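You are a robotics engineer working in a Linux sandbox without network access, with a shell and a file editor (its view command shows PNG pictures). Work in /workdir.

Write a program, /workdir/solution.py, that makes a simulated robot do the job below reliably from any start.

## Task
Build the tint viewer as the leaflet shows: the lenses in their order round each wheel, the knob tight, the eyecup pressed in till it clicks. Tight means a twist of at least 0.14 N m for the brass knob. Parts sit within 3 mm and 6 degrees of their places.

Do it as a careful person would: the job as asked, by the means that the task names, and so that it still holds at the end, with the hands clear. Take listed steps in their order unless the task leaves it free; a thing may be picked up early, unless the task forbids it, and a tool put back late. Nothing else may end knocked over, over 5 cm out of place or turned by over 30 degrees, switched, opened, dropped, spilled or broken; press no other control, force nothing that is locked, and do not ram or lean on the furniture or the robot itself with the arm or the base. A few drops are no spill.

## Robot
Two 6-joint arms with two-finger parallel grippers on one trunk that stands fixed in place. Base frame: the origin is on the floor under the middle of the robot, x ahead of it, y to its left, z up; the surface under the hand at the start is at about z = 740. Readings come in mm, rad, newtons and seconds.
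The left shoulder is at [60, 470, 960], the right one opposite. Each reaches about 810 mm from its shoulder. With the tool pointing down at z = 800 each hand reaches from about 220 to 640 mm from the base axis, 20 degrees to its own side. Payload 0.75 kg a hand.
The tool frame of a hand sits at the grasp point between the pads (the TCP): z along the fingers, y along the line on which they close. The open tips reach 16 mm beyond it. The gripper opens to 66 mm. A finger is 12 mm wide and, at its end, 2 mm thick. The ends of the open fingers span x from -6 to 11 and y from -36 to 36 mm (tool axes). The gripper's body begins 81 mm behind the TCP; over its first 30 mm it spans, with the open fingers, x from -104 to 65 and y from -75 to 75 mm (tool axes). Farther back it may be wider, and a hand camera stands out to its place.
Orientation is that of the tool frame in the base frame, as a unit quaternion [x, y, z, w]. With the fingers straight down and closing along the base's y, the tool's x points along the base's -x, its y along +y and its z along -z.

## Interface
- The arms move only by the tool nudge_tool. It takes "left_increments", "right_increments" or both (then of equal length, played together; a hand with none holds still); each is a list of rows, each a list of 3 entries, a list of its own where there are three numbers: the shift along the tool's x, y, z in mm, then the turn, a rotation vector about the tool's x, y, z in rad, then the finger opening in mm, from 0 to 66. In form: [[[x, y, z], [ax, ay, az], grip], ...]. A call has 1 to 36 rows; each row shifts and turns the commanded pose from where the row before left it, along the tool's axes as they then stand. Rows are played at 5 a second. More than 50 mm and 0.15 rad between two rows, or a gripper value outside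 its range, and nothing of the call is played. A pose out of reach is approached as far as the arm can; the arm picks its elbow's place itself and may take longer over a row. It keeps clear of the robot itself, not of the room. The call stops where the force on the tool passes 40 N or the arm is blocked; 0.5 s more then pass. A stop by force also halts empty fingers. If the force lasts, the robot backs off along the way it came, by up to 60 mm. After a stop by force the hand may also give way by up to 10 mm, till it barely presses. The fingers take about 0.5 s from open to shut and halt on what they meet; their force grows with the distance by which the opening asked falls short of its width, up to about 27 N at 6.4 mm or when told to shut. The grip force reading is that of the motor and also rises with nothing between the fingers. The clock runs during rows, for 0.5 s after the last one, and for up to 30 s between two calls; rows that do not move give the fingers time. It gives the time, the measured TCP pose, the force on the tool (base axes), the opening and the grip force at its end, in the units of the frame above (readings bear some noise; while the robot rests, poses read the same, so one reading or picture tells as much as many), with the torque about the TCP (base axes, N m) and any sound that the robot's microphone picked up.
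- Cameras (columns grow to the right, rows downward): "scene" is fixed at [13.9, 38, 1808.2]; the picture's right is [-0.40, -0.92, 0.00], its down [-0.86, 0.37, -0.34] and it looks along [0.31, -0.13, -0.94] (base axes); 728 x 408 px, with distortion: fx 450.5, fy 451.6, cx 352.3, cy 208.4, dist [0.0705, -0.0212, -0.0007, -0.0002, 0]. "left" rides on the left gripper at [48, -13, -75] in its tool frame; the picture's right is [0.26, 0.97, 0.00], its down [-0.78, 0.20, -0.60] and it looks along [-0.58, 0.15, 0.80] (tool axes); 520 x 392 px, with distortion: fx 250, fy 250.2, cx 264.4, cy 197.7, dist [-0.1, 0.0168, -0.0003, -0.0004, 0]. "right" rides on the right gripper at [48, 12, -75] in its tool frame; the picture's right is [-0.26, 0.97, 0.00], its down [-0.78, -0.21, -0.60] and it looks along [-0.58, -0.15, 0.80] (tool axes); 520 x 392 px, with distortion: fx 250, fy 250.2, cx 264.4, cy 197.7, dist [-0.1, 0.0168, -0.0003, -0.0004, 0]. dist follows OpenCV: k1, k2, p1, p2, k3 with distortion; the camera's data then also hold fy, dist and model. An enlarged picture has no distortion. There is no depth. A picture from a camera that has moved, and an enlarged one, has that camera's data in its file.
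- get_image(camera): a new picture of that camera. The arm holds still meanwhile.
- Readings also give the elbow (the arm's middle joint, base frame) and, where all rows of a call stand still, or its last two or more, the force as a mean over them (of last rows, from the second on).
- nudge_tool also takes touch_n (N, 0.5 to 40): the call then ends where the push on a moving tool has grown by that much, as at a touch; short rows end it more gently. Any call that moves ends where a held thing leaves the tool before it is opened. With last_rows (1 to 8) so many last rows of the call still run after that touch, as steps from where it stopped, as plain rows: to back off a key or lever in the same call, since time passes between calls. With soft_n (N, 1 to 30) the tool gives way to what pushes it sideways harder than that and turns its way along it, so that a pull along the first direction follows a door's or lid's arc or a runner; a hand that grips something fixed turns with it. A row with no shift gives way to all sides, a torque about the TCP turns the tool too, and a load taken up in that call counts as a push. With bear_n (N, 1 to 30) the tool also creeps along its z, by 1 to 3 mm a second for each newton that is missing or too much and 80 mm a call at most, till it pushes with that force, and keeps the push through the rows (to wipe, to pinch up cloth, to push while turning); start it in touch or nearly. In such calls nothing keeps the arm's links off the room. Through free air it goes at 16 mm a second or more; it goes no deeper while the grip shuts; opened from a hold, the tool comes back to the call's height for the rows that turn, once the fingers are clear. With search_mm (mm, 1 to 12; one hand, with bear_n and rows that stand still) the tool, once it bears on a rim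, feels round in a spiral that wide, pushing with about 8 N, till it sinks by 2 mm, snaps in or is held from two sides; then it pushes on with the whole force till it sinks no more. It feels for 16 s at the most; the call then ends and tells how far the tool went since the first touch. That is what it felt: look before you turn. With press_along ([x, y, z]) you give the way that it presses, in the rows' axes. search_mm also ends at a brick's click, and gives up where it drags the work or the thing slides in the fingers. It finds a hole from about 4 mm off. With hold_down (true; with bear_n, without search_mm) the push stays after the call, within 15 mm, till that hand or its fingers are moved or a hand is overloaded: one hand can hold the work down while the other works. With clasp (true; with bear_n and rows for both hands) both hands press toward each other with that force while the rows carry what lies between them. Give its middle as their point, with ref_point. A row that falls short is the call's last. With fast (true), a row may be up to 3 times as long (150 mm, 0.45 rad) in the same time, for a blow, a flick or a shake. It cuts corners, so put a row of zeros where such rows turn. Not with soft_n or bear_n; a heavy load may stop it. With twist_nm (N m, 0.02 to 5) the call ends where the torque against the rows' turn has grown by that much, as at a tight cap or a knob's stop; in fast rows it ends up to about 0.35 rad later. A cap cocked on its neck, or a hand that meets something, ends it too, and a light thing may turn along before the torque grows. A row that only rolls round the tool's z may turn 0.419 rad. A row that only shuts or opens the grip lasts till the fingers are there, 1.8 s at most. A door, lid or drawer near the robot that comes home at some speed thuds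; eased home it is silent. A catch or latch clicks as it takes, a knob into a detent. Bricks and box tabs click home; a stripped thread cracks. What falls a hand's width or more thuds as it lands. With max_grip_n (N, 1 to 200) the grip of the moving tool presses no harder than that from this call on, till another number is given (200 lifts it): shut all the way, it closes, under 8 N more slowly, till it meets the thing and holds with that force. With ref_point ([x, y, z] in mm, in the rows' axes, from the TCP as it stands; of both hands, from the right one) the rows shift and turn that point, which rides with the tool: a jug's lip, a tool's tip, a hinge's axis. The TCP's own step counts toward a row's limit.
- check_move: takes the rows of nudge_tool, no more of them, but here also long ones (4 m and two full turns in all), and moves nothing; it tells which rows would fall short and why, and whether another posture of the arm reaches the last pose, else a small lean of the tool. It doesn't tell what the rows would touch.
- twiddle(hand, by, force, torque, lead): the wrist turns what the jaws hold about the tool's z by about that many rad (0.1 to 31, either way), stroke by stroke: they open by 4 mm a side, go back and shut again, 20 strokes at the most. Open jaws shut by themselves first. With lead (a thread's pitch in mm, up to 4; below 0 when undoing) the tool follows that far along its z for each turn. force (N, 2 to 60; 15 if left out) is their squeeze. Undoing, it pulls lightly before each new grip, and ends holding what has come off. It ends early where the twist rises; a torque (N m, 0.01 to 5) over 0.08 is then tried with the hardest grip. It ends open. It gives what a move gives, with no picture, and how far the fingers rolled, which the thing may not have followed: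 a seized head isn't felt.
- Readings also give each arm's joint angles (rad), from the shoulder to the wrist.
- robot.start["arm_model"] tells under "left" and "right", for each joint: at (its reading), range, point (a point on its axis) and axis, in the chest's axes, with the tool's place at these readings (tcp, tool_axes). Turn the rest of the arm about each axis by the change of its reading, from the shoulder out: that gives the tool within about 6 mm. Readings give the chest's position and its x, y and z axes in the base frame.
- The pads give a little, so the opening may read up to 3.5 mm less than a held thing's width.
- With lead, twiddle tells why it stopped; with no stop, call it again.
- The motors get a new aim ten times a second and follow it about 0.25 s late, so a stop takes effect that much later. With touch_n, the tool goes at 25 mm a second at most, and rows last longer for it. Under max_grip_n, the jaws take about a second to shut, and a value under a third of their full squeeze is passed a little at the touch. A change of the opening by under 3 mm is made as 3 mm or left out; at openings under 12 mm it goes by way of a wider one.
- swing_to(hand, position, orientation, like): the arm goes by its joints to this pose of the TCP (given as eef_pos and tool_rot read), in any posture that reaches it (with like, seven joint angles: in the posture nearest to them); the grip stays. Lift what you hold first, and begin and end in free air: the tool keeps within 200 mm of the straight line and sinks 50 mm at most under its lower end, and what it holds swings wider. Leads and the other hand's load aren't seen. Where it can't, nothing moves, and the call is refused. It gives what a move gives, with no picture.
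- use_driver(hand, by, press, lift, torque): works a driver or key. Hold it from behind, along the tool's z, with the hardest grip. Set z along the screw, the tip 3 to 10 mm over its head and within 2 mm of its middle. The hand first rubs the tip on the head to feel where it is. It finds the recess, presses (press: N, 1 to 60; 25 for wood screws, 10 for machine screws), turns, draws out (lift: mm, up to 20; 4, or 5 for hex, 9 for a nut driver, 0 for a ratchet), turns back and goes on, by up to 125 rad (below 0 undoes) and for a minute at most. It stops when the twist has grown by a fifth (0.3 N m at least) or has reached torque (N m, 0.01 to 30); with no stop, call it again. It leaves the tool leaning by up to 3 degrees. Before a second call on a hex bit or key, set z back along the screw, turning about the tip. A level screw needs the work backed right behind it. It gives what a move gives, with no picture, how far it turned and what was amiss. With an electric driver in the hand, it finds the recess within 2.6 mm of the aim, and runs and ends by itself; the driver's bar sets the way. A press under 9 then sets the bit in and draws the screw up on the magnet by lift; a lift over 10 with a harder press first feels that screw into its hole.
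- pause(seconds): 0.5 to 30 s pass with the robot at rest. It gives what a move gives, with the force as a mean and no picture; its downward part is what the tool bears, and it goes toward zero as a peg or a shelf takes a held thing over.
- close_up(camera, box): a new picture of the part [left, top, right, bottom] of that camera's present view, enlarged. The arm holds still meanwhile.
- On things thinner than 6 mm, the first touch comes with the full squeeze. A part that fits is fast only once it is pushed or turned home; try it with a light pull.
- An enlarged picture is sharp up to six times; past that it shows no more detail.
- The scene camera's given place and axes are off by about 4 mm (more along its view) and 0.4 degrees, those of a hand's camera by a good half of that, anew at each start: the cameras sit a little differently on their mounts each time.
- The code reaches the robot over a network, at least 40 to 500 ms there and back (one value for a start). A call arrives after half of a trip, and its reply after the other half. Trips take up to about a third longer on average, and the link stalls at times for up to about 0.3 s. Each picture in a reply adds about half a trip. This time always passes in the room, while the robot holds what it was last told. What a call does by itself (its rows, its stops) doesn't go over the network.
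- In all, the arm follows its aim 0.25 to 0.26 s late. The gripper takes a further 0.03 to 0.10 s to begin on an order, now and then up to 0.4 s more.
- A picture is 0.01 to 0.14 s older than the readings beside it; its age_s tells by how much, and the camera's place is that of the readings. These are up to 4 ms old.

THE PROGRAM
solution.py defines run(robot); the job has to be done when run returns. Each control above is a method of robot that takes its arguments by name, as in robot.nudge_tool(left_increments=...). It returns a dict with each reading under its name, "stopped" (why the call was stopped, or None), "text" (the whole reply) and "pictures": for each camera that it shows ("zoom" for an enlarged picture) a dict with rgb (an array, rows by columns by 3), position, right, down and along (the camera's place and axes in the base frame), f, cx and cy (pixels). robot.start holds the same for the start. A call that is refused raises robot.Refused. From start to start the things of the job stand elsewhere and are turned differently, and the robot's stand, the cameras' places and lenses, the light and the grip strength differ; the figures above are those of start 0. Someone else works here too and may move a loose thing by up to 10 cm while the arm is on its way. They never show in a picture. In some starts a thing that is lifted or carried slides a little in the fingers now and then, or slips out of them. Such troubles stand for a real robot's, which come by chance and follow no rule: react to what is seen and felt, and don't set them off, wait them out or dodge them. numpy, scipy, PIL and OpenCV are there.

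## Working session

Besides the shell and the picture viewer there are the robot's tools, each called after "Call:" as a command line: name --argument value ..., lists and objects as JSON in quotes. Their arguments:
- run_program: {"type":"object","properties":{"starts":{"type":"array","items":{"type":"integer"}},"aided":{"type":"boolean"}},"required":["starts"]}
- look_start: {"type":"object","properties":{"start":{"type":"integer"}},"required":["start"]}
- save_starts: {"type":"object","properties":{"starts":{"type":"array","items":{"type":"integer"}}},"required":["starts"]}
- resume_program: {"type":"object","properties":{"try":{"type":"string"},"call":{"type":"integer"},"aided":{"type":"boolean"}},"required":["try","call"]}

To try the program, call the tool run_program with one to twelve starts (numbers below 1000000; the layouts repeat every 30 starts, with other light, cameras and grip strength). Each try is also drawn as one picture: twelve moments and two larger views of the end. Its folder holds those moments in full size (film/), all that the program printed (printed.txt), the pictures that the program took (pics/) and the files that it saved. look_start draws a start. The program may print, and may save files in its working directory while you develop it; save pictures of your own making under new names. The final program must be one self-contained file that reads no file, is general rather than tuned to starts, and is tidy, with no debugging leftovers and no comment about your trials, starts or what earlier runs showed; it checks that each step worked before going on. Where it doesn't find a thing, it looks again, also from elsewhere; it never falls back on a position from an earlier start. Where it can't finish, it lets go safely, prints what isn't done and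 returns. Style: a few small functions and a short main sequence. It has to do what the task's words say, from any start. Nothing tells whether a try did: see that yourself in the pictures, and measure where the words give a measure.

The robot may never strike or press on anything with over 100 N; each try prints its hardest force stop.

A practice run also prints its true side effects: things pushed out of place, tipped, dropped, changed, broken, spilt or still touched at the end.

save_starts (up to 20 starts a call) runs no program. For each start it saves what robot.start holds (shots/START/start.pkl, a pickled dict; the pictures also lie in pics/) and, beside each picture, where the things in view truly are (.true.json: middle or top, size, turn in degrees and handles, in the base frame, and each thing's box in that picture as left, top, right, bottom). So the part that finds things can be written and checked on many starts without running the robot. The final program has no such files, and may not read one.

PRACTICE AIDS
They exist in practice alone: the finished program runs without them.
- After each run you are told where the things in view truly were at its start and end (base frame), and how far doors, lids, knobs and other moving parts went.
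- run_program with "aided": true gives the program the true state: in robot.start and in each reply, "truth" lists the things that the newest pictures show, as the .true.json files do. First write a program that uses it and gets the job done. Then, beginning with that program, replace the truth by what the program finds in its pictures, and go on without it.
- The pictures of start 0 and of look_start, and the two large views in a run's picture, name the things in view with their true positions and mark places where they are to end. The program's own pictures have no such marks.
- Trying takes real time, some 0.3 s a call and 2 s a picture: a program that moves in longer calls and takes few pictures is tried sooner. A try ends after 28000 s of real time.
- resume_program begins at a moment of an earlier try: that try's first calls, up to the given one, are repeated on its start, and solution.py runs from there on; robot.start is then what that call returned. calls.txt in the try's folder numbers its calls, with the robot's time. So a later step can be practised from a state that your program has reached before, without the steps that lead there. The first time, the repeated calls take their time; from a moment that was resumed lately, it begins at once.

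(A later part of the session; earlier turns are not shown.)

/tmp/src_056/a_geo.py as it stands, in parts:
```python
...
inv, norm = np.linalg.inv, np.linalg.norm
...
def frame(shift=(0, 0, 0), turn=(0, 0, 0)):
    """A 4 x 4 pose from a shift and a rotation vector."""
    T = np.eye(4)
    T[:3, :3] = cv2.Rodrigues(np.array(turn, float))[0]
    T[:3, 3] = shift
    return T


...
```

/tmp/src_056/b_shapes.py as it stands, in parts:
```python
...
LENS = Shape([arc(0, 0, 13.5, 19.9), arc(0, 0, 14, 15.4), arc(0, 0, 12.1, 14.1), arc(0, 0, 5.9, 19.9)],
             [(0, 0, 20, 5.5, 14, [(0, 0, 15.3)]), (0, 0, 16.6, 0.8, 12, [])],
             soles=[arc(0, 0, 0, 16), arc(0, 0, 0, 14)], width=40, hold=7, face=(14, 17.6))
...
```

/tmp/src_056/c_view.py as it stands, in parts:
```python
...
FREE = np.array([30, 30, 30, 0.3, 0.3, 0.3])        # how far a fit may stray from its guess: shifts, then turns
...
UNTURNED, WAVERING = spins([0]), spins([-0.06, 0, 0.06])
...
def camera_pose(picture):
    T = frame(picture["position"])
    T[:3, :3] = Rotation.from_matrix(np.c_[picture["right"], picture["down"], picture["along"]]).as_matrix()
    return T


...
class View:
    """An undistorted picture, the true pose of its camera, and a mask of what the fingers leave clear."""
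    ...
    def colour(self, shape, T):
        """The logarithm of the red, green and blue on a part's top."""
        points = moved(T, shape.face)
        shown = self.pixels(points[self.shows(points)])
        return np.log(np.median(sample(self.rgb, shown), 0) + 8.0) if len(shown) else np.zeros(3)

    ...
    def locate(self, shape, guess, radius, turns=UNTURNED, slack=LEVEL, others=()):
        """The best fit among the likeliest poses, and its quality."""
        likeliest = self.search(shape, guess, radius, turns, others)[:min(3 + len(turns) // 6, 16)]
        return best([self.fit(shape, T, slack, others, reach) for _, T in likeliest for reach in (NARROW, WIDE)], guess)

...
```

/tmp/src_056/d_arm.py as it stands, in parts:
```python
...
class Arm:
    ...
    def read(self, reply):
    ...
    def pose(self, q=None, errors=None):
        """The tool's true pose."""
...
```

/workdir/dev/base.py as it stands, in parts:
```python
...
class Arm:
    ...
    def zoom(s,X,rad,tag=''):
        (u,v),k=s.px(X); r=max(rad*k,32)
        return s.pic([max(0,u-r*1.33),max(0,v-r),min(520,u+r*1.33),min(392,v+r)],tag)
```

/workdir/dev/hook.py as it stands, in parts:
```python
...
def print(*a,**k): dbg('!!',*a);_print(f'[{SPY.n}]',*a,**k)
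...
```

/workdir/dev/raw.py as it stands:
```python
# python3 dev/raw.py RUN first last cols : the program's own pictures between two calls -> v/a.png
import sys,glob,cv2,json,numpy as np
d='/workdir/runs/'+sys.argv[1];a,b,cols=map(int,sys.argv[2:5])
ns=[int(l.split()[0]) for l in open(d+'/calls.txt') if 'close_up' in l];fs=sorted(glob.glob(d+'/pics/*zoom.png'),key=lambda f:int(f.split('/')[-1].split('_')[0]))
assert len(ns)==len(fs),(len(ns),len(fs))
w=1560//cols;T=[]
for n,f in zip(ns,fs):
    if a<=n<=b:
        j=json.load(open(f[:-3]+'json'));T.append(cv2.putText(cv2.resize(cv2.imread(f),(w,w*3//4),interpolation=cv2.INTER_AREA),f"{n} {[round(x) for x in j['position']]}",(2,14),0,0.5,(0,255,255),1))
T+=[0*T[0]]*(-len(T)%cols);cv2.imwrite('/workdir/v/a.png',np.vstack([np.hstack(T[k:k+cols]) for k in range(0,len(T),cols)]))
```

Call:
run_program --starts '[1020,1021,1022,1023,1024,1025,1026,1027,1028,1029,1030,1031]'

```text
start 1020: the program ran to its end; ended at 1206 s after 767 calls; force stops 0; side effects: none; picture: runs/056_start1020/film.png
truly, at the start (base frame, mm): tint viewer base middle [463.0, -158.0, 787.0], turned -91.0 degrees; white spacer middle [289.0, 34.0, 755.0], turned -90.0 degrees; white spacer middle [359.0, 34.0, 755.0], turned -90.0 degrees; white spacer middle [289.0, -294.0, 755.0], turned -90.0 degrees; lens wheel middle [483.0, 180.0, 754.0], turned -90.0 degrees; red tint lens middle [357.0, -424.0, 752.0], turned -90.0 degrees; orange tint lens middle [271.0, 295.0, 747.0], turned -6.0 degrees; yellow tint lens middle [287.0, -356.0, 752.0], turned -90.0 degrees; green tint lens middle [357.0, 96.0, 752.0], turned -90.0 degrees; brown tint lens middle [287.0, 164.0, 752.0], turned -90.0 degrees; grey tint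 lens middle [413.0, -291.0, 752.0], turned -158.0 degrees; lens wheel middle [483.0, -440.0, 754.0], turned -90.0 degrees; blue tint lens middle [357.0, 232.0, 752.0], turned -90.0 degrees; teal tint lens middle [269.0, -550.0, 749.0], turned 10.0 degrees; cream tint lens middle [357.0, 164.0, 752.0], turned -90.0 degrees; pink tint lens middle [356.0, -497.0, 752.0], turned -91.0 degrees
truly, at the end (base frame, mm): tint viewer base middle [301.0, -101.0, 787.0], turned -102.0 degrees; white spacer middle [282.0, -97.0, 760.0], turned -103.0 degrees; white spacer middle [282.0, -97.0, 786.0], turned -86.0 degrees; lens wheel middle [281.0, -97.0, 773.0], turned -102.0 degrees; orange tint lens middle [245.0, -138.0, 771.0], turned -110.0 degrees; yellow tint lens middle [299.0, -148.0, 771.0], turned -10.0 degrees; green tint lens middle [334.0, -108.0, 771.0], turned 2.0 degrees; brown tint lens middle [317.0, -57.0, 771.0], turned -144.0 degrees; grey tint lens middle [298.0, -148.0, 797.0], turned -110.0 degrees; lens wheel middle [282.0, -97.0, 799.0], turned -42.0 degrees; blue tint lens middle [229.0, -85.0, 797.0], turned -46.0 degrees; teal tint lens middle [246.0, -136.0, 797.0], turned 163.0 degrees; cream tint lens middle [335.0, -108.0, 797.0], turned -26.0 degrees; pink tint lens middle [265.0, -45.0, 771.0], turned 93.0 degrees; purple tint lens middle [318.0, -57.0, 797.0], turned -26.0 degrees; black tint lens middle [265.0, -45.0, 797.0], turned -101.0 degrees
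The knob is tight at 0.21 N m.
The eyecup has clicked, and the tint viewer is built.

start 1021: the program ran to its end; ended at 1600 s after 857 calls; force stops 0; side effects: none; picture: runs/056_start1021/film.png
truly, at the start (base frame, mm): tint viewer base middle [460.0, -31.0, 787.0], turned 82.0 degrees; white spacer middle [339.0, 134.0, 755.0], turned -90.0 degrees; white spacer middle [409.0, 134.0, 755.0], turned -90.0 degrees; white spacer middle [339.0, -194.0, 755.0], turned -90.0 degrees; lens wheel middle [533.0, 280.0, 754.0], turned -90.0 degrees; red tint lens middle [407.0, -324.0, 752.0], turned -90.0 degrees; orange tint lens middle [337.0, 332.0, 752.0], turned -90.0 degrees; yellow tint lens middle [337.0, -256.0, 752.0], turned -90.0 degrees; green tint lens middle [407.0, 196.0, 752.0], turned -90.0 degrees; brown tint lens middle [337.0, 264.0, 752.0], turned -90.0 degrees; grey tint lens middle [407.0, -392.0, 752.0], turned -90.0 degrees; lens wheel middle [533.0, -340.0, 754.0], turned -90.0 degrees; blue tint lens middle [407.0, 332.0, 752.0], turned -90.0 degrees; teal tint lens middle [337.0, -392.0, 752.0], turned -90.0 degrees; cream tint lens middle [407.0, 264.0, 752.0], turned -90.0 degrees; pink tint lens middle [406.0, -217.0, 752.0], turned -12.0 degrees
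truly, at the end (base frame, mm): tint viewer base middle [358.0, -41.0, 787.0], turned 74.0 degrees; white spacer middle [377.0, -46.0, 812.0], turned -76.0 degrees; white spacer middle [377.0, -47.0, 786.0], turned -109.0 degrees; lens wheel middle [377.0, -46.0, 799.0], turned -106.0 degrees; orange tint lens middle [415.0, -9.0, 771.0], turned -76.0 degrees; yellow tint lens middle [363.0, 6.0, 771.0], turned -75.0 degrees; green tint lens middle [325.0, -32.0, 771.0], turned -94.0 degrees; brown tint lens middle [338.0, -85.0, 771.0], turned -2.0 degrees; grey tint lens middle [391.0, -99.0, 771.0], turned -32.0 degrees; lens wheel middle [377.0, -47.0, 773.0], turned -45.0 degrees; blue tint lens middle [429.0, -61.0, 797.0], turned -64.0 degrees; teal tint lens middle [416.0, -9.0, 797.0], turned 89.0 degrees; cream tint lens middle [364.0, 5.0, 797.0], turned -136.0 degrees; pink tint lens middle [325.0, -32.0, 797.0], turned -42.0 degrees; purple tint lens middle [339.0, -85.0, 797.0], turned -60.0 degrees; black tint lens middle [391.0, -99.0, 797.0], turned -45.0 degrees
bridge: the left arm stopped: stopped in row 12 (left hand): the held thing left the tool; the commanded pose is now the measured one
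The knob is tight at 0.21 N m.
The eyecup has clicked, and the tint viewer is built.

start 1022: the program ran to its end; ended at 1235 s after 781 calls; force stops 0; side effects: none; picture: runs/056_start1022/film.png
truly, at the start (base frame, mm): tint viewer base middle [506.0, 0.0, 787.0], turned -84.0 degrees; white spacer middle [341.0, 176.0, 755.0], turned -89.0 degrees; white spacer middle [411.0, 178.0, 755.0], turned -89.0 degrees; white spacer middle [339.0, -144.0, 755.0], turned -90.0 degrees; lens wheel middle [533.0, 326.0, 754.0], turned -89.0 degrees; red tint lens middle [467.0, -171.0, 752.0], turned -10.0 degrees; orange tint lens middle [314.0, 380.0, 752.0], turned 148.0 degrees; yellow tint lens middle [396.0, -405.0, 747.0], turned 70.0 degrees; green tint lens middle [409.0, 239.0, 752.0], turned -89.0 degrees; brown tint lens middle [337.0, 306.0, 752.0], turned -89.0 degrees; grey tint lens middle [407.0, -342.0, 752.0], turned -90.0 degrees; lens wheel middle [533.0, -290.0, 754.0], turned -90.0 degrees; blue tint lens middle [393.0, 384.0, 752.0], turned -123.0 degrees; teal tint lens middle [316.0, -400.0, 749.0], turned 63.0 degrees; cream tint lens middle [407.0, 307.0, 752.0], turned -89.0 degrees; pink tint lens middle [407.0, -206.0, 752.0], turned -90.0 degrees
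truly, at the end (base frame, mm): tint viewer base middle [354.0, 26.0, 787.0], turned -79.0 degrees; white spacer middle [335.0, 22.0, 760.0], turned -92.0 degrees; white spacer middle [335.0, 22.0, 812.0], turned -108.0 degrees; lens wheel middle [335.0, 23.0, 799.0], turned -140.0 degrees; orange tint lens middle [317.0, -29.0, 771.0], turned 159.0 degrees; yellow tint lens middle [370.0, -19.0, 771.0], turned 96.0 degrees; green tint lens middle [388.0, 33.0, 771.0], turned -79.0 degrees; brown tint lens middle [353.0, 73.0, 771.0], turned -153.0 degrees; grey tint lens middle [300.0, 63.0, 771.0], turned 13.0 degrees; lens wheel middle [335.0, 22.0, 773.0], turned -79.0 degrees; blue tint lens middle [281.0, 14.0, 797.0], turned 173.0 degrees; teal tint lens middle [316.0, -28.0, 797.0], turned -136.0 degrees; cream tint lens middle [370.0, -19.0, 797.0], turned -154.0 degrees; pink tint lens middle [388.0, 32.0, 797.0], turned -95.0 degrees; purple tint lens middle [353.0, 73.0, 797.0], turned -125.0 degrees; black tint lens middle [300.0, 64.0, 797.0], turned 17.0 degrees
The knob is tight at 0.23 N m.
The eyecup has clicked, and the tint viewer is built.

start 1023: the program ran to its end; ended at 1304 s after 753 calls; force stops 0; side effects: none; picture: runs/056_start1023/film.png
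truly, at the start (base frame, mm): tint viewer base middle [520.0, -66.0, 787.0], turned -84.0 degrees; white spacer middle [339.0, 84.0, 755.0], turned -90.0 degrees; white spacer middle [409.0, 84.0, 755.0], turned -90.0 degrees; white spacer middle [339.0, -244.0, 755.0], turned -90.0 degrees; lens wheel middle [533.0, 230.0, 754.0], turned -90.0 degrees; red tint lens middle [407.0, -374.0, 752.0], turned -90.0 degrees; orange tint lens middle [337.0, 282.0, 752.0], turned -90.0 degrees; yellow tint lens middle [337.0, -306.0, 752.0], turned -90.0 degrees; green tint lens middle [407.0, 146.0, 752.0], turned -90.0 degrees; brown tint lens middle [337.0, 214.0, 752.0], turned -90.0 degrees; grey tint lens middle [399.0, -452.0, 752.0], turned 118.0 degrees; lens wheel middle [533.0, -390.0, 754.0], turned -90.0 degrees; blue tint lens middle [407.0, 282.0, 752.0], turned -90.0 degrees; teal tint lens middle [337.0, -442.0, 752.0], turned -90.0 degrees; cream tint lens middle [407.0, 214.0, 752.0], turned -90.0 degrees; pink tint lens middle [407.0, -306.0, 752.0], turned -90.0 degrees
truly, at the end (base frame, mm): tint viewer base middle [355.0, -57.0, 787.0], turned -93.0 degrees; white spacer middle [336.0, -56.0, 760.0], turned -94.0 degrees; white spacer middle [336.0, -55.0, 786.0], turned -108.0 degrees; lens wheel middle [336.0, -56.0, 773.0], turned -152.0 degrees; orange tint lens middle [307.0, -101.0, 771.0], turned -78.0 degrees; yellow tint lens middle [361.0, -103.0, 771.0], turned -19.0 degrees; green tint lens middle [389.0, -58.0, 771.0], turned -107.0 degrees; brown tint lens middle [364.0, -10.0, 771.0], turned -155.0 degrees; grey tint lens middle [311.0, -8.0, 771.0], turned 176.0 degrees; lens wheel middle [335.0, -55.0, 799.0], turned -32.0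 degrees; blue tint lens middle [282.0, -54.0, 797.0], turned -34.0 degrees; teal tint lens middle [307.0, -101.0, 797.0], turned 12.0 degrees; cream tint lens middle [361.0, -103.0, 797.0], turned -61.0 degrees; pink tint lens middle [389.0, -58.0, 797.0], turned -93.0 degrees; purple tint lens middle [364.0, -10.0, 797.0], turned -33.0 degrees; black tint lens middle [311.0, -8.0, 797.0], turned -108.0 degrees
The knob is tight at 0.22 N m.
The eyecup has clicked, and the tint viewer is built.

start 1024: the program ran to its end; ended at 1250 s after 790 calls; force stops 0; side effects: none; picture: runs/056_start1024/film.png
truly, at the start (base frame, mm): tint viewer base middle [459.0, -62.0, 787.0], turned -98.0 degrees; white spacer middle [337.0, 91.0, 755.0], turned -90.0 degrees; white spacer middle [407.0, 91.0, 755.0], turned -90.0 degrees; white spacer middle [339.0, -244.0, 755.0], turned -90.0 degrees; lens wheel middle [531.0, 238.0, 754.0], turned -90.0 degrees; red tint lens middle [407.0, -374.0, 752.0], turned -90.0 degrees; orange tint lens middle [316.0, 293.0, 752.0], turned -180.0 degrees; yellow tint lens middle [337.0, -306.0, 752.0], turned -90.0 degrees; green tint lens middle [405.0, 153.0, 752.0], turned -90.0 degrees; brown tint lens middle [335.0, 221.0, 752.0], turned -90.0 degrees; grey tint lens middle [407.0, -442.0, 752.0], turned -90.0 degrees; lens wheel middle [533.0, -390.0, 754.0], turned -90.0 degrees; blue tint lens middle [405.0, 289.0, 752.0], turned -90.0 degrees; teal tint lens middle [321.0, -452.0, 752.0], turned 158.0 degrees; cream tint lens middle [405.0, 221.0, 752.0], turned -90.0 degrees; pink tint lens middle [407.0, -306.0, 752.0], turned -90.0 degrees
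truly, at the end (base frame, mm): tint viewer base middle [358.0, -44.0, 787.0], turned -96.0 degrees; white spacer middle [338.0, -42.0, 760.0], turned -110.0 degrees; white spacer middle [338.0, -42.0, 786.0], turned -114.0 degrees; lens wheel middle [338.0, -42.0, 773.0], turned -96.0 degrees; orange tint lens middle [306.0, -85.0, 771.0], turned -93.0 degrees; yellow tint lens middle [360.0, -91.0, 771.0], turned -23.0 degrees; green tint lens middle [392.0, -48.0, 771.0], turned -36.0 degrees; brown tint lens middle [370.0, 1.0, 771.0], turned -156.0 degrees; grey tint lens middle [316.0, 7.0, 771.0], turned 70.0 degrees; lens wheel middle [338.0, -42.0, 799.0], turned -35.0 degrees; blue tint lens middle [284.0, -37.0, 797.0], turned -34.0 degrees; teal tint lens middle [306.0, -86.0, 797.0], turned -87.0 degrees; cream tint lens middle [360.0, -91.0, 797.0], turned 174.0 degrees; pink tint lens middle [391.0, -47.0, 797.0], turned -95.0 degrees; purple tint lens middle [369.0, 2.0, 797.0], turned -37.0 degrees; black tint lens middle [315.0, 7.0, 797.0], turned -110.0 degrees
The knob is tight at 0.22 N m.
The eyecup has clicked, and the tint viewer is built.

start 1025: the program ran to its end; ended at 1381 s after 817 calls; force stops 0; side effects: none; picture: runs/056_start1025/film.png
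truly, at the start (base frame, mm): tint viewer base middle [474.0, -2.0, 787.0], turned -94.0 degrees; white spacer middle [339.0, 178.0, 755.0], turned -90.0 degrees; white spacer middle [409.0, 178.0, 755.0], turned -90.0 degrees; white spacer middle [339.0, -144.0, 755.0], turned -90.0 degrees; lens wheel middle [532.0, 325.0, 754.0], turned -90.0 degrees; red tint lens middle [407.0, -274.0, 752.0], turned -90.0 degrees; orange tint lens middle [336.0, 376.0, 752.0], turned -90.0 degrees; yellow tint lens middle [316.0, -205.0, 752.0], turned -150.0 degrees; green tint lens middle [407.0, 240.0, 752.0], turned -90.0 degrees; brown tint lens middle [336.0, 308.0, 752.0], turned -90.0 degrees; grey tint lens middle [407.0, -342.0, 752.0], turned -90.0 degrees; lens wheel middle [533.0, -290.0, 754.0], turned -90.0 degrees; blue tint lens middle [406.0, 376.0, 752.0], turned -90.0 degrees; teal tint lens middle [396.0, -404.0, 747.0], turned -54.0 degrees; cream tint lens middle [406.0, 308.0, 752.0], turned -90.0 degrees; pink tint lens middle [390.0, -212.0, 752.0], turned -142.0 degrees
truly, at the end (base frame, mm): tint viewer base middle [353.0, 21.0, 787.0], turned -93.0 degrees; white spacer middle [333.0, 22.0, 760.0], turned -107.0 degrees; white spacer middle [333.0, 22.0, 812.0], turned -110.0 degrees; lens wheel middle [333.0, 22.0, 773.0], turned -152.0 degrees; orange tint lens middle [305.0, -24.0, 771.0], turned -121.0 degrees; yellow tint lens middle [358.0, -26.0, 771.0], turned -49.0 degrees; green tint lens middle [387.0, 20.0, 771.0], turned -91.0 degrees; brown tint lens middle [362.0, 68.0, 771.0], turned -167.0 degrees; grey tint lens middle [308.0, 70.0, 771.0], turned -78.0 degrees; lens wheel middle [333.0, 22.0, 799.0], turned -33.0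 degrees; blue tint lens middle [279.0, 25.0, 797.0], turned -33.0 degrees; teal tint lens middle [303.0, -23.0, 797.0], turned -60.0 degrees; cream tint lens middle [357.0, -27.0, 797.0], turned -123.0 degrees; pink tint lens middle [387.0, 18.0, 797.0], turned -161.0 degrees; purple tint lens middle [363.0, 67.0, 797.0], turned -136.0 degrees; black tint lens middle [309.0, 70.0, 797.0], turned -108.0 degrees
wheel: it is not where it should be
The knob is tight at 0.20 N m.
The eyecup has clicked, and the tint viewer is built.

start 1026: the program ran to its end; ended at 1258 s after 757 calls; force stops 0; side effects: none; picture: runs/056_start1026/film.png
truly, at the start (base frame, mm): tint viewer base middle [448.0, 49.0, 787.0], turned -87.0 degrees; white spacer middle [339.0, 234.0, 755.0], turned -90.0 degrees; white spacer middle [409.0, 234.0, 755.0], turned -90.0 degrees; white spacer middle [339.0, -94.0, 755.0], turned -90.0 degrees; lens wheel middle [533.0, 380.0, 754.0], turned -90.0 degrees; red tint lens middle [407.0, -224.0, 752.0], turned -90.0 degrees; orange tint lens middle [337.0, 307.0, 752.0], turned -94.0 degrees; yellow tint lens middle [337.0, -156.0, 752.0], turned -90.0 degrees; green tint lens middle [407.0, 296.0, 752.0], turned -90.0 degrees; brown tint lens middle [337.0, 364.0, 752.0], turned -90.0 degrees; grey tint lens middle [407.0, -292.0, 752.0], turned -90.0 degrees; lens wheel middle [533.0, -240.0, 754.0], turned -90.0 degrees; blue tint lens middle [407.0, 432.0, 752.0], turned -90.0 degrees; teal tint lens middle [319.0, -299.0, 752.0], turned 3.0 degrees; cream tint lens middle [407.0, 364.0, 752.0], turned -90.0 degrees; pink tint lens middle [407.0, -156.0, 752.0], turned -90.0 degrees
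truly, at the end (base frame, mm): tint viewer base middle [350.0, 40.0, 787.0], turned -91.0 degrees; white spacer middle [329.0, 40.0, 786.0], turned -107.0 degrees; white spacer middle [330.0, 40.0, 812.0], turned -136.0 degrees; lens wheel middle [330.0, 40.0, 799.0], turned -151.0 degrees; orange tint lens middle [303.0, -7.0, 771.0], turned -153.0 degrees; yellow tint lens middle [357.0, -6.0, 771.0], turned -29.0 degrees; green tint lens middle [384.0, 40.0, 771.0], turned -89.0 degrees; brown tint lens middle [357.0, 87.0, 771.0], turned 178.0 degrees; grey tint lens middle [303.0, 87.0, 771.0], turned -74.0 degrees; lens wheel middle [329.0, 40.0, 773.0], turned -30.0 degrees; blue tint lens middle [276.0, 40.0, 797.0], turned -31.0 degrees; teal tint lens middle [302.0, -7.0, 797.0], turned 47.0 degrees; cream tint lens middle [356.0, -8.0, 797.0], turned 173.0 degrees; pink tint lens middle [383.0, 39.0, 797.0], turned -106.0 degrees; purple tint lens middle [357.0, 86.0, 797.0], turned -120.0 degrees; black tint lens middle [303.0, 87.0, 797.0], turned 110.0 degrees
The knob is tight at 0.22 N m.
The eyecup has clicked, and the tint viewer is built.

start 1027: the program ran to its end; ended at 1200 s after 772 calls; force stops 0; side effects: none; picture: runs/056_start1027/film.png
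truly, at the start (base frame, mm): tint viewer base middle [520.0, -74.0, 787.0], turned -103.0 degrees; white spacer middle [339.0, 84.0, 755.0], turned -90.0 degrees; white spacer middle [409.0, 84.0, 755.0], turned -90.0 degrees; white spacer middle [339.0, -244.0, 755.0], turned -90.0 degrees; lens wheel middle [533.0, 230.0, 754.0], turned -90.0 degrees; red tint lens middle [407.0, -374.0, 752.0], turned -90.0 degrees; orange tint lens middle [317.0, 299.0, 752.0], turned -152.0 degrees; yellow tint lens middle [337.0, -306.0, 752.0], turned -90.0 degrees; green tint lens middle [407.0, 146.0, 752.0], turned -90.0 degrees; brown tint lens middle [337.0, 214.0, 752.0], turned -90.0 degrees; grey tint lens middle [407.0, -442.0, 752.0], turned -90.0 degrees; lens wheel middle [533.0, -390.0, 754.0], turned -90.0 degrees; blue tint lens middle [407.0, 282.0, 752.0], turned -90.0 degrees; teal tint lens middle [333.0, -455.0, 752.0], turned 53.0 degrees; cream tint lens middle [407.0, 214.0, 752.0], turned -90.0 degrees; pink tint lens middle [407.0, -306.0, 752.0], turned -90.0 degrees
truly, at the end (base frame, mm): tint viewer base middle [366.0, -64.0, 787.0], turned -105.0 degrees; white spacer middle [347.0, -59.0, 760.0], turned -91.0 degrees; white spacer middle [346.0, -59.0, 786.0], turned -106.0 degrees; lens wheel middle [347.0, -58.0, 773.0], turned -105.0 degrees; orange tint lens middle [308.0, -97.0, 771.0], turned -108.0 degrees; yellow tint lens middle [361.0, -111.0, 771.0], turned -29.0 degrees; green tint lens middle [398.0, -72.0, 771.0], turned -134.0 degrees; brown tint lens middle [384.0, -20.0, 771.0], turned 31.0 degrees; grey tint lens middle [333.0, -6.0, 771.0], turned 62.0 degrees; lens wheel middle [346.0, -58.0, 799.0], turned -43.0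 degrees; blue tint lens middle [294.0, -46.0, 797.0], turned -44.0 degrees; teal tint lens middle [310.0, -98.0, 797.0], turned 22.0 degrees; cream tint lens middle [362.0, -110.0, 797.0], turned 167.0 degrees; pink tint lens middle [399.0, -71.0, 797.0], turned -105.0 degrees; purple tint lens middle [384.0, -20.0, 797.0], turned -58.0 degrees; black tint lens middle [331.0, -7.0, 797.0], turned -103.0 degrees
The knob is tight at 0.22 N m.
The eyecup has clicked, and the tint viewer is built.

start 1028: the program ran to its end; ended at 1313 s after 779 calls; force stops 0; side effects: none; picture: runs/056_start1028/film.png
truly, at the start (base frame, mm): tint viewer base middle [475.0, -73.0, 787.0], turned -77.0 degrees; white spacer middle [332.0, 96.0, 755.0], turned -92.0 degrees; white spacer middle [402.0, 94.0, 755.0], turned -92.0 degrees; white spacer middle [339.0, -244.0, 755.0], turned -90.0 degrees; lens wheel middle [530.0, 237.0, 754.0], turned -92.0 degrees; red tint lens middle [407.0, -374.0, 752.0], turned -90.0 degrees; orange tint lens middle [335.0, 294.0, 752.0], turned -92.0 degrees; yellow tint lens middle [337.0, -306.0, 752.0], turned -90.0 degrees; green tint lens middle [401.0, 156.0, 752.0], turned -92.0 degrees; brown tint lens middle [333.0, 226.0, 752.0], turned -92.0 degrees; grey tint lens middle [390.0, -454.0, 752.0], turned -179.0 degrees; lens wheel middle [533.0, -390.0, 754.0], turned -90.0 degrees; blue tint lens middle [405.0, 292.0, 752.0], turned -92.0 degrees; teal tint lens middle [337.0, -442.0, 752.0], turned -90.0 degrees; cream tint lens middle [403.0, 224.0, 752.0], turned -92.0 degrees; pink tint lens middle [407.0, -306.0, 752.0], turned -90.0 degrees
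truly, at the end (base frame, mm): tint viewer base middle [361.0, -59.0, 787.0], turned -83.0 degrees; white spacer middle [341.0, -62.0, 760.0], turned -99.0 degrees; white spacer middle [341.0, -61.0, 786.0], turned -109.0 degrees; lens wheel middle [341.0, -61.0, 773.0], turned -143.0 degrees; orange tint lens middle [320.0, -111.0, 771.0], turned 107.0 degrees; yellow tint lens middle [374.0, -105.0, 771.0], turned -7.0 degrees; green tint lens middle [395.0, -55.0, 771.0], turned -113.0 degrees; brown tint lens middle [362.0, -12.0, 771.0], turned -140.0 degrees; grey tint lens middle [309.0, -19.0, 771.0], turned -140.0 degrees; lens wheel middle [341.0, -61.0, 799.0], turned -22.0 degrees; blue tint lens middle [287.0, -69.0, 797.0], turned -176.0 degrees; teal tint lens middle [321.0, -112.0, 797.0], turned 22.0 degrees; cream tint lens middle [374.0, -103.0, 797.0], turned -175.0 degrees; pink tint lens middle [395.0, -54.0, 797.0], turned -81.0 degrees; purple tint lens middle [361.0, -11.0, 797.0], turned -92.0 degrees; black tint lens middle [308.0, -19.0, 797.0], turned -99.0 degrees
The knob is tight at 0.22 N m.
The eyecup has clicked, and the tint viewer is built.

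start 1029: the program ran to its end; ended at 1442 s after 825 calls; force stops 0; side effects: none; picture: runs/056_start1029/film.png
truly, at the start (base frame, mm): tint viewer base middle [388.0, 70.0, 787.0], turned -93.0 degrees; white spacer middle [359.0, 234.0, 755.0], turned -90.0 degrees; white spacer middle [289.0, -94.0, 755.0], turned -90.0 degrees; lens wheel middle [483.0, 380.0, 754.0], turned -90.0 degrees; red tint lens middle [357.0, -224.0, 752.0], turned -90.0 degrees; orange tint lens middle [275.0, 494.0, 747.0], turned 168.0 degrees; yellow tint lens middle [287.0, -156.0, 752.0], turned -90.0 degrees; green tint lens middle [357.0, 296.0, 752.0], turned -90.0 degrees; brown tint lens middle [284.0, 388.0, 752.0], turned -156.0 degrees; grey tint lens middle [357.0, -292.0, 752.0], turned -90.0 degrees; lens wheel middle [483.0, -240.0, 754.0], turned -90.0 degrees; blue tint lens middle [357.0, 432.0, 752.0], turned -90.0 degrees; teal tint lens middle [287.0, -292.0, 752.0], turned -90.0 degrees; cream tint lens middle [357.0, 364.0, 752.0], turned -90.0 degrees; pink tint lens middle [357.0, -156.0, 752.0], turned -90.0 degrees; purple tint lens middle [287.0, -224.0, 752.0], turned -90.0 degrees
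truly, at the end (base frame, mm): tint viewer base middle [308.0, 39.0, 787.0], turned -83.0 degrees; lens wheel middle [289.0, 37.0, 799.0], turned -143.0 degrees; yellow tint lens middle [321.0, -6.0, 771.0], turned -38.0 degrees; green tint lens middle [342.0, 43.0, 771.0], turned -82.0 degrees; grey tint lens middle [256.0, 80.0, 771.0], turned 9.0 degrees; lens wheel middle [288.0, 37.0, 773.0], turned -83.0 degrees; blue tint lens middle [235.0, 31.0, 797.0], turned -24.0 degrees; teal tint lens middle [267.0, -12.0, 797.0], turned -67.0 degrees; cream tint lens middle [321.0, -7.0, 797.0], turned -129.0 degrees; pink tint lens middle [342.0, 43.0, 797.0], turned -98.0 degrees; purple tint lens middle [310.0, 86.0, 797.0], turned 23.0 degrees; black tint lens middle [256.0, 81.0, 797.0], turned -114.0 degrees; blue bridge plate middle [335.0, 43.0, 819.0], turned -83.0 degrees; brass knob middle [288.0, 37.0, 831.0], turned -152.0 degrees; black eyecup middle [342.0, 44.0, 831.0], turned -37.0 degrees; bridge tray middle [408.0, 333.0, 747.0], turned -90.0 degrees
brown lens: it is not where it should be
The knob is tight at 0.21 N m.
The eyecup has clicked, and the tint viewer is built.

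start 1030: the program ran to its end; ended at 1785 s after 865 calls; force stops 0; side effects: none; picture: runs/056_start1030/film.png
truly, at the start (base frame, mm): tint viewer base middle [426.0, 21.0, 787.0], turned -179.0 degrees; white spacer middle [289.0, 184.0, 755.0], turned -90.0 degrees; white spacer middle [359.0, 184.0, 755.0], turned -90.0 degrees; white spacer middle [289.0, -144.0, 755.0], turned -90.0 degrees; lens wheel middle [483.0, 330.0, 754.0], turned -90.0 degrees; red tint lens middle [357.0, -274.0, 752.0], turned -90.0 degrees; orange tint lens middle [343.0, 444.0, 747.0], turned -8.0 degrees; yellow tint lens middle [287.0, -206.0, 752.0], turned -90.0 degrees; green tint lens middle [357.0, 246.0, 752.0], turned -90.0 degrees; brown tint lens middle [271.0, 322.0, 752.0], turned 53.0 degrees; grey tint lens middle [357.0, -342.0, 752.0], turned -90.0 degrees; lens wheel middle [483.0, -290.0, 754.0], turned -90.0 degrees; blue tint lens middle [357.0, 382.0, 752.0], turned -90.0 degrees; teal tint lens middle [281.0, -355.0, 752.0], turned 7.0 degrees; cream tint lens middle [357.0, 314.0, 752.0], turned -90.0 degrees; pink tint lens middle [357.0, -206.0, 752.0], turned -90.0 degrees
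truly, at the end (base frame, mm): tint viewer base middle [334.0, 6.0, 787.0], turned -162.0 degrees; white spacer middle [328.0, 24.0, 786.0], turned -92.0 degrees; white spacer middle [328.0, 25.0, 760.0], turned -103.0 degrees; lens wheel middle [328.0, 25.0, 773.0], turned -104.0 degrees; orange tint lens middle [276.0, 38.0, 771.0], turned 69.0 degrees; yellow tint lens middle [291.0, -14.0, 771.0], turned -103.0 degrees; green tint lens middle [343.0, -27.0, 771.0], turned -103.0 degrees; brown tint lens middle [380.0, 11.0, 771.0], turned 83.0 degrees; grey tint lens middle [366.0, 63.0, 771.0], turned 32.0 degrees; lens wheel middle [328.0, 25.0, 799.0], turned -42.0 degrees; blue tint lens middle [311.0, 76.0, 797.0], turned -98.0 degrees; teal tint lens middle [275.0, 35.0, 797.0], turned -78.0 degrees; cream tint lens middle [293.0, -16.0, 797.0], turned -13.0 degrees; pink tint lens middle [345.0, -27.0, 797.0], turned -53.0 degrees; purple tint lens middle [380.0, 14.0, 797.0], turned -104.0 degrees; black tint lens middle [364.0, 65.0, 797.0], turned -35.0 degrees
wheel: it is not where it should be
purple lens: the right arm stopped: stopped in row 4 (right hand): the held thing left the tool; the commanded pose is now the measured one
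The knob is tight at 0.22 N m.
The eyecup has clicked, and the tint viewer is built.

start 1031: the program ran to its end; ended at 1329 s after 812 calls; force stops 0; side effects: none; picture: runs/056_start1031/film.png
truly, at the start (base frame, mm): tint viewer base middle [501.0, 3.0, 787.0], turned -97.0 degrees; white spacer middle [339.0, 184.0, 755.0], turned -90.0 degrees; white spacer middle [409.0, 184.0, 755.0], turned -90.0 degrees; white spacer middle [339.0, -144.0, 755.0], turned -90.0 degrees; lens wheel middle [533.0, 330.0, 754.0], turned -90.0 degrees; red tint lens middle [407.0, -274.0, 752.0], turned -90.0 degrees; orange tint lens middle [337.0, 382.0, 752.0], turned -90.0 degrees; yellow tint lens middle [337.0, -206.0, 752.0], turned -90.0 degrees; green tint lens middle [407.0, 246.0, 752.0], turned -90.0 degrees; brown tint lens middle [383.0, 444.0, 747.0], turned -14.0 degrees; grey tint lens middle [407.0, -342.0, 752.0], turned -90.0 degrees; lens wheel middle [533.0, -290.0, 754.0], turned -90.0 degrees; blue tint lens middle [407.0, 382.0, 752.0], turned -90.0 degrees; teal tint lens middle [337.0, -342.0, 752.0], turned -90.0 degrees; cream tint lens middle [407.0, 314.0, 752.0], turned -90.0 degrees; pink tint lens middle [407.0, -206.0, 752.0], turned -90.0 degrees
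truly, at the end (base frame, mm): tint viewer base middle [357.0, 28.0, 787.0], turned -95.0 degrees; white spacer middle [337.0, 30.0, 760.0], turned -96.0 degrees; white spacer middle [337.0, 31.0, 786.0], turned -112.0 degrees; white spacer middle [337.0, 30.0, 812.0], turned -83.0 degrees; lens wheel middle [337.0, 30.0, 773.0], turned -156.0 degrees; red tint lens middle [284.0, 36.0, 771.0], turned -111.0 degrees; orange tint lens middle [306.0, -13.0, 771.0], turned -127.0 degrees; yellow tint lens middle [359.0, -18.0, 771.0], turned -38.0 degrees; green tint lens middle [391.0, 25.0, 771.0], turned -96.0 degrees; brown tint lens middle [369.0, 74.0, 771.0], turned -50.0 degrees; grey tint lens middle [315.0, 80.0, 771.0], turned 83.0 degrees; lens wheel middle [337.0, 30.0, 799.0], turned -35.0 degrees; blue tint lens middle [283.0, 34.0, 797.0], turned -37.0 degrees; teal tint lens middle [306.0, -14.0, 797.0], turned -67.0 degrees; cream tint lens middle [360.0, -19.0, 797.0], turned -142.0 degrees; pink tint lens middle [391.0, 26.0, 797.0], turned -50.0 degrees
pink lens: it is not where it should be
The knob is tight at 0.22 N m.
The eyecup has clicked, and the tint viewer is built.
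```

```bash
cd /workdir; cat dev/rawview.py; python3 dev/raw.py 056_start1020 41 125 7
```

```text
exec(open('/workdir/dev/load.py').read())
import json
def raw(run,call):
    d='/workdir/runs/'+run
    ns=[int(l.split()[0]) for l in open(d+'/calls.txt') if 'close_up' in l];fs=sorted(glob.glob(d+'/pics/*zoom.png'),key=lambda f:int(f.split('/')[-1].split('_')[0]))
    f=fs[ns.index(call)];p=json.load(open(f[:-3]+'json'));p['rgb']=cv2.imread(f)[...,::-1].copy()
    return View(p,camera_pose(p))
def draw(v,things,col=(0,255,0),s=2):
    im=cv2.resize(v.rgb[...,::-1],None,fx=s,fy=s,interpolation=cv2.INTER_CUBIC)
    for sh,T in things:
        for u,w in v.pixels(v.edges(sh,T)[0]): cv2.circle(im,(int((u+.5)*s),int((w+.5)*s)),1,col,-1)
    return im
```

View /workdir/v/a.png

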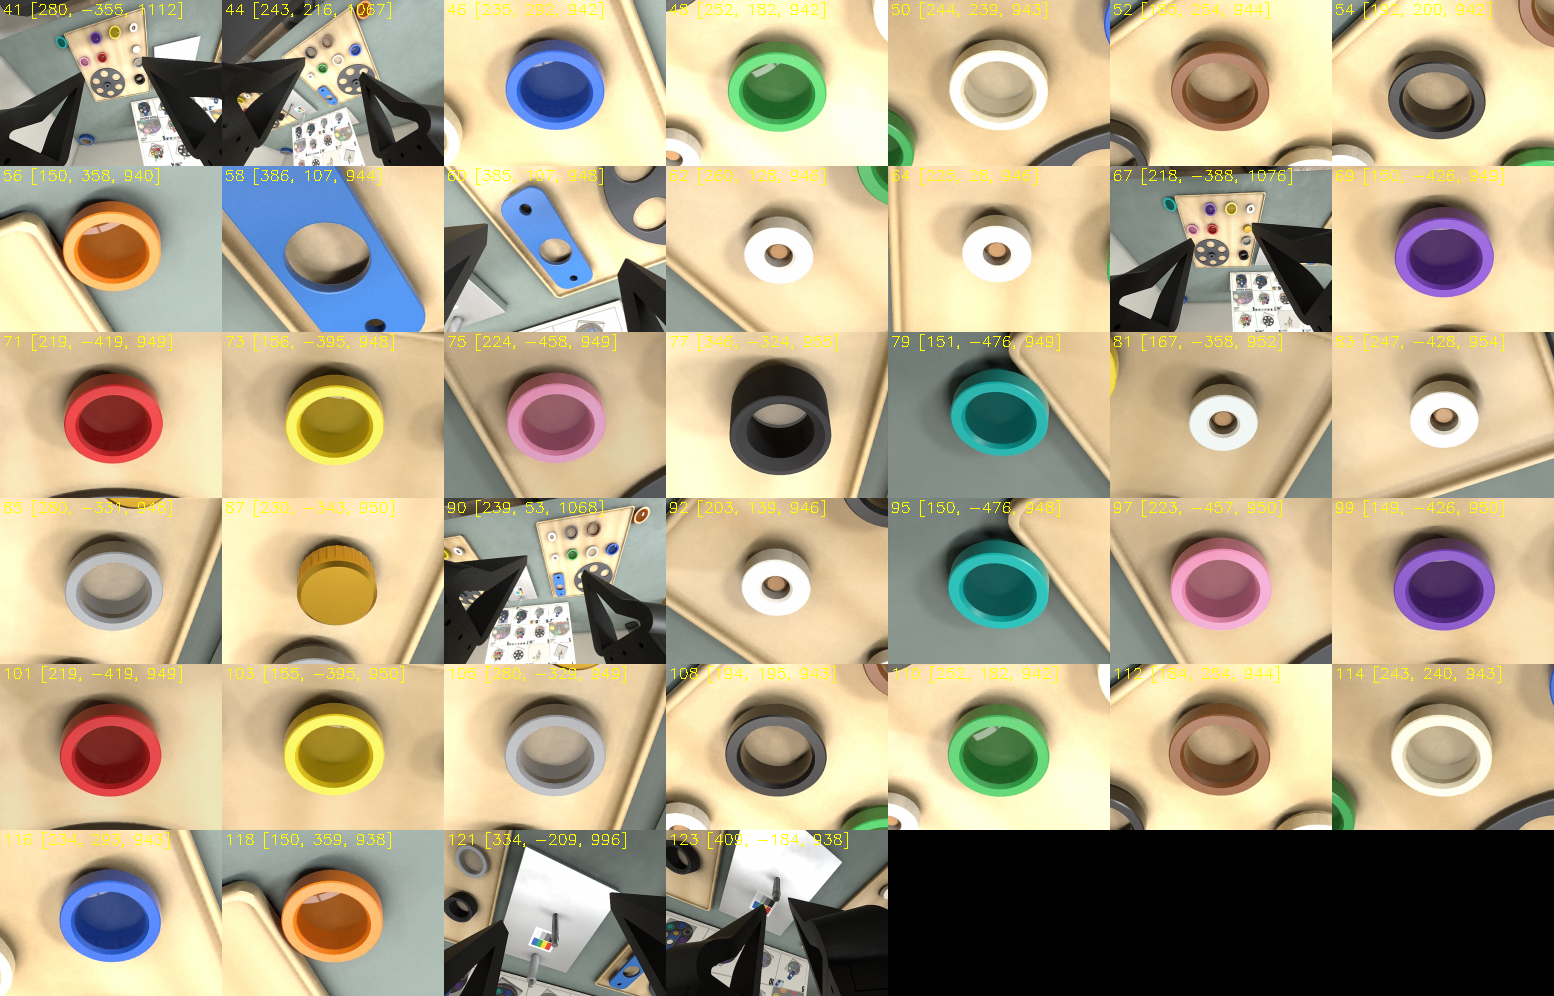

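```bash
cd /workdir && cat > /tmp/col_raw.py <<'E'
exec(open('/workdir/dev/rawview.py').read())
from multiprocessing import Pool
import os
cv2.setNumThreads(1)
def one(d):
    ns=[int(l.split()[0]) for l in open(d+'/calls.txt') if 'close_up' in l];fs=sorted(glob.glob(d+'/pics/*zoom.png'),key=lambda f:int(f.split('/')[-1].split('_')[0]))
    out=[]
    for n,f in zip(ns,fs):
        if not 42<n<150: continue
        p=json.load(open(f[:-3]+'json'))
        if not 1150<p['f']<1700: continue
        p['rgb']=cv2.imread(f)[...,::-1].copy();v=View(p,camera_pose(p))
        ray=v.pose[:3,:3]@np.r_[(np.array([260,196])-v.centre)/v.focus,1];P=v.eye+240*ray/norm(ray)
        T,q=v.locate(LENS,frame(P-LENS.middle),10,UNTURNED,FREE)
        if q>0.7: out.append((n,T[:3,3],q,np.exp(v.colour(LENS,T))-8,p.get('camera',p.get('of','')),v.eye))
    return d,out
if __name__=='__main__':
    ds=sorted(glob.glob('/workdir/runs/056_*')+glob.glob('/workdir/runs/047_*'))
    with Pool(os.cpu_count()) as P: R=P.map(one,ds)
    pickle.dump(R,open('/tmp/col_raw.pkl','wb'))
    for d,o in R: print(d,len(o))
    for r in dict(R)['/workdir/runs/056_start1020']: print(r)
E
nproc; cat $(ls runs/056_start1020/pics/*zoom.json | sed -n 22p); echo; time OMP_NUM_THREADS=1 python3 /tmp/col_raw.py; grep -h "names" runs/*/dbg.txt | awk 'NF>=15' | wc -l
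```

```text
2
{"position": [185.4, 254.2, 943.7], "right": [0.5969, 0.8018, -0.0292], "down": [0.5814, -0.4072, 0.7044], "along": [0.5529, -0.4374, -0.7092], "f": 1338.9, "cx": 274.7, "cy": 420.8, "age_s": 0.026}
/workdir/runs/047_start20 24
/workdir/runs/047_start21 24
/workdir/runs/047_start22 25
/workdir/runs/047_start23 25
/workdir/runs/047_start24 24
/workdir/runs/047_start25 24
/workdir/runs/047_start26 25
/workdir/runs/047_start27 24
/workdir/runs/047_start28 25
/workdir/runs/047_start29 25
/workdir/runs/056_start1020 24
/workdir/runs/056_start1021 25
/workdir/runs/056_start1022 24
/workdir/runs/056_start1023 25
/workdir/runs/056_start1024 24
/workdir/runs/056_start1025 24
/workdir/runs/056_start1026 24
/workdir/runs/056_start1027 25
/workdir/runs/056_start1028 25
/workdir/runs/056_start1029 24
/workdir/runs/056_start1030 24
/workdir/runs/056_start1031 26
(46, array([360.94, 233.05, 740.88]), np.float64(0.921211569612172), array([ 99. , 148. , 254.5]), '', array([234.8, 292. , 942.3]))
(48, array([361.71,  96.32, 740.97]), np.float64(0.9206182492842643), array([113., 232., 134.]), '', array([251.9, 182.2, 942.1]))
(50, array([361.34, 164.79, 741.24]), np.float64(0.9545866093657992), array([254., 255., 254.]), '', array([244.1, 239.1, 943. ]))
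(52, array([291.75, 164.6 , 741.38]), np.float64(0.9147280014591916), array([178., 129., 100.]), '', array([185.4, 254.2, 943.7]))
(54, array([291.85,  96.14, 741.14]), np.float64(0.9282283089074134), array([99. , 97.5, 96.5]), '', array([192.4, 199.8, 941.8]))
(56, array([275.46, 296.49, 736.16]), np.float64(0.9617791403412207), array([255. , 203.5, 122. ]), '', array([150.4, 357.5, 940.3]))
(69, array([ 284.36, -430.48,  744.59]), np.float64(0.922118600888318), array([157., 105., 222.]), '', array([ 150.3, -426.2,  948.9]))
(71, array([ 353.21, -427.19,  744.08]), np.float64(0.9420734634969854), array([242. ,  74.5,  77. ]), '', array([ 218.8, -418.8,  948.9]))
(73, array([ 285.77, -364.29,  744.29]), np.float64(0.9407722666745704), array([250., 248., 105.]), '', array([ 155.5, -395.4,  948.1]))
(75, array([ 351.8 , -497.28,  744.23]), np.float64(0.9414791512160314), array([223. , 159.5, 192.5]), '', array([ 223.6, -458. ,  948.8]))
(79, array([ 263.91, -548.  ,  742.58]), np.float64(0.9349413825384132), array([ 45., 183., 177.]), '', array([ 151.2, -476.4,  948.8]))
(85, array([ 409.62, -296.95,  743.44]), np.float64(0.9012213346019419), array([196. , 197.5, 200. ]), '', array([ 280.1, -330.8,  948.3]))
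(95, array([ 264.14, -547.98,  742.46]), np.float64(0.9228574204696016), array([ 48., 194., 187.]), '', array([ 149.9, -476. ,  947.8]))
(97, array([ 351.77, -497.6 ,  744.31]), np.float64(0.9482343094823253), array([245., 176., 212.]), '', array([ 223.1, -457.2,  950. ]))
(99, array([ 284.36, -430.38,  744.64]), np.float64(0.9221090726568406), array([146.,  97., 207.]), '', array([ 148.9, -426.3,  949.9]))
(101, array([ 353.27, -427.74,  744.01]), np.float64(0.9288152439333591), array([229.,  71.,  73.]), '', array([ 219.3, -418.9,  949.3]))
(103, array([ 285.74, -364.18,  744.23]), np.float64(0.9475431895413704), array([251., 249., 106.]), '', array([ 154.7, -394.9,  950.4]))
(105, array([ 410.01, -297.26,  743.55]), np.float64(0.908033039322525), array([196., 198., 200.]), '', array([ 280.2, -328.7,  948.9]))
(108, array([291.91,  96.09, 741.07]), np.float64(0.9473714124165067), array([101.5,  99. ,  97.5]), '', array([194.1, 195.3, 942.8]))
(110, array([361.45,  96.49, 741.31]), np.float64(0.9208432350463118), array([106. , 217. , 124.5]), '', array([251.6, 182.3, 942.5]))
(112, array([291.76, 164.76, 741.28]), np.float64(0.9272299886587712), array([179. , 128.5, 100. ]), '', array([184. , 254.5, 943.5]))
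(114, array([361.43, 164.84, 741.35]), np.float64(0.9478366801583156), array([254., 255., 240.]), '', array([243.3, 239.5, 943.1]))
(116, array([361.09, 233.22, 741.08]), np.float64(0.9279318760858789), array([ 92., 139., 255.]), '', array([234.3, 293. , 942.6]))
(118, array([275.64, 296.29, 736.16]), np.float64(0.9798579294568655), array([254. , 192.5, 114. ]), '', array([149.7, 358.8, 937.9]))
102
real	0m39.476s
user	1m7.277s
sys	0m4.006s
```

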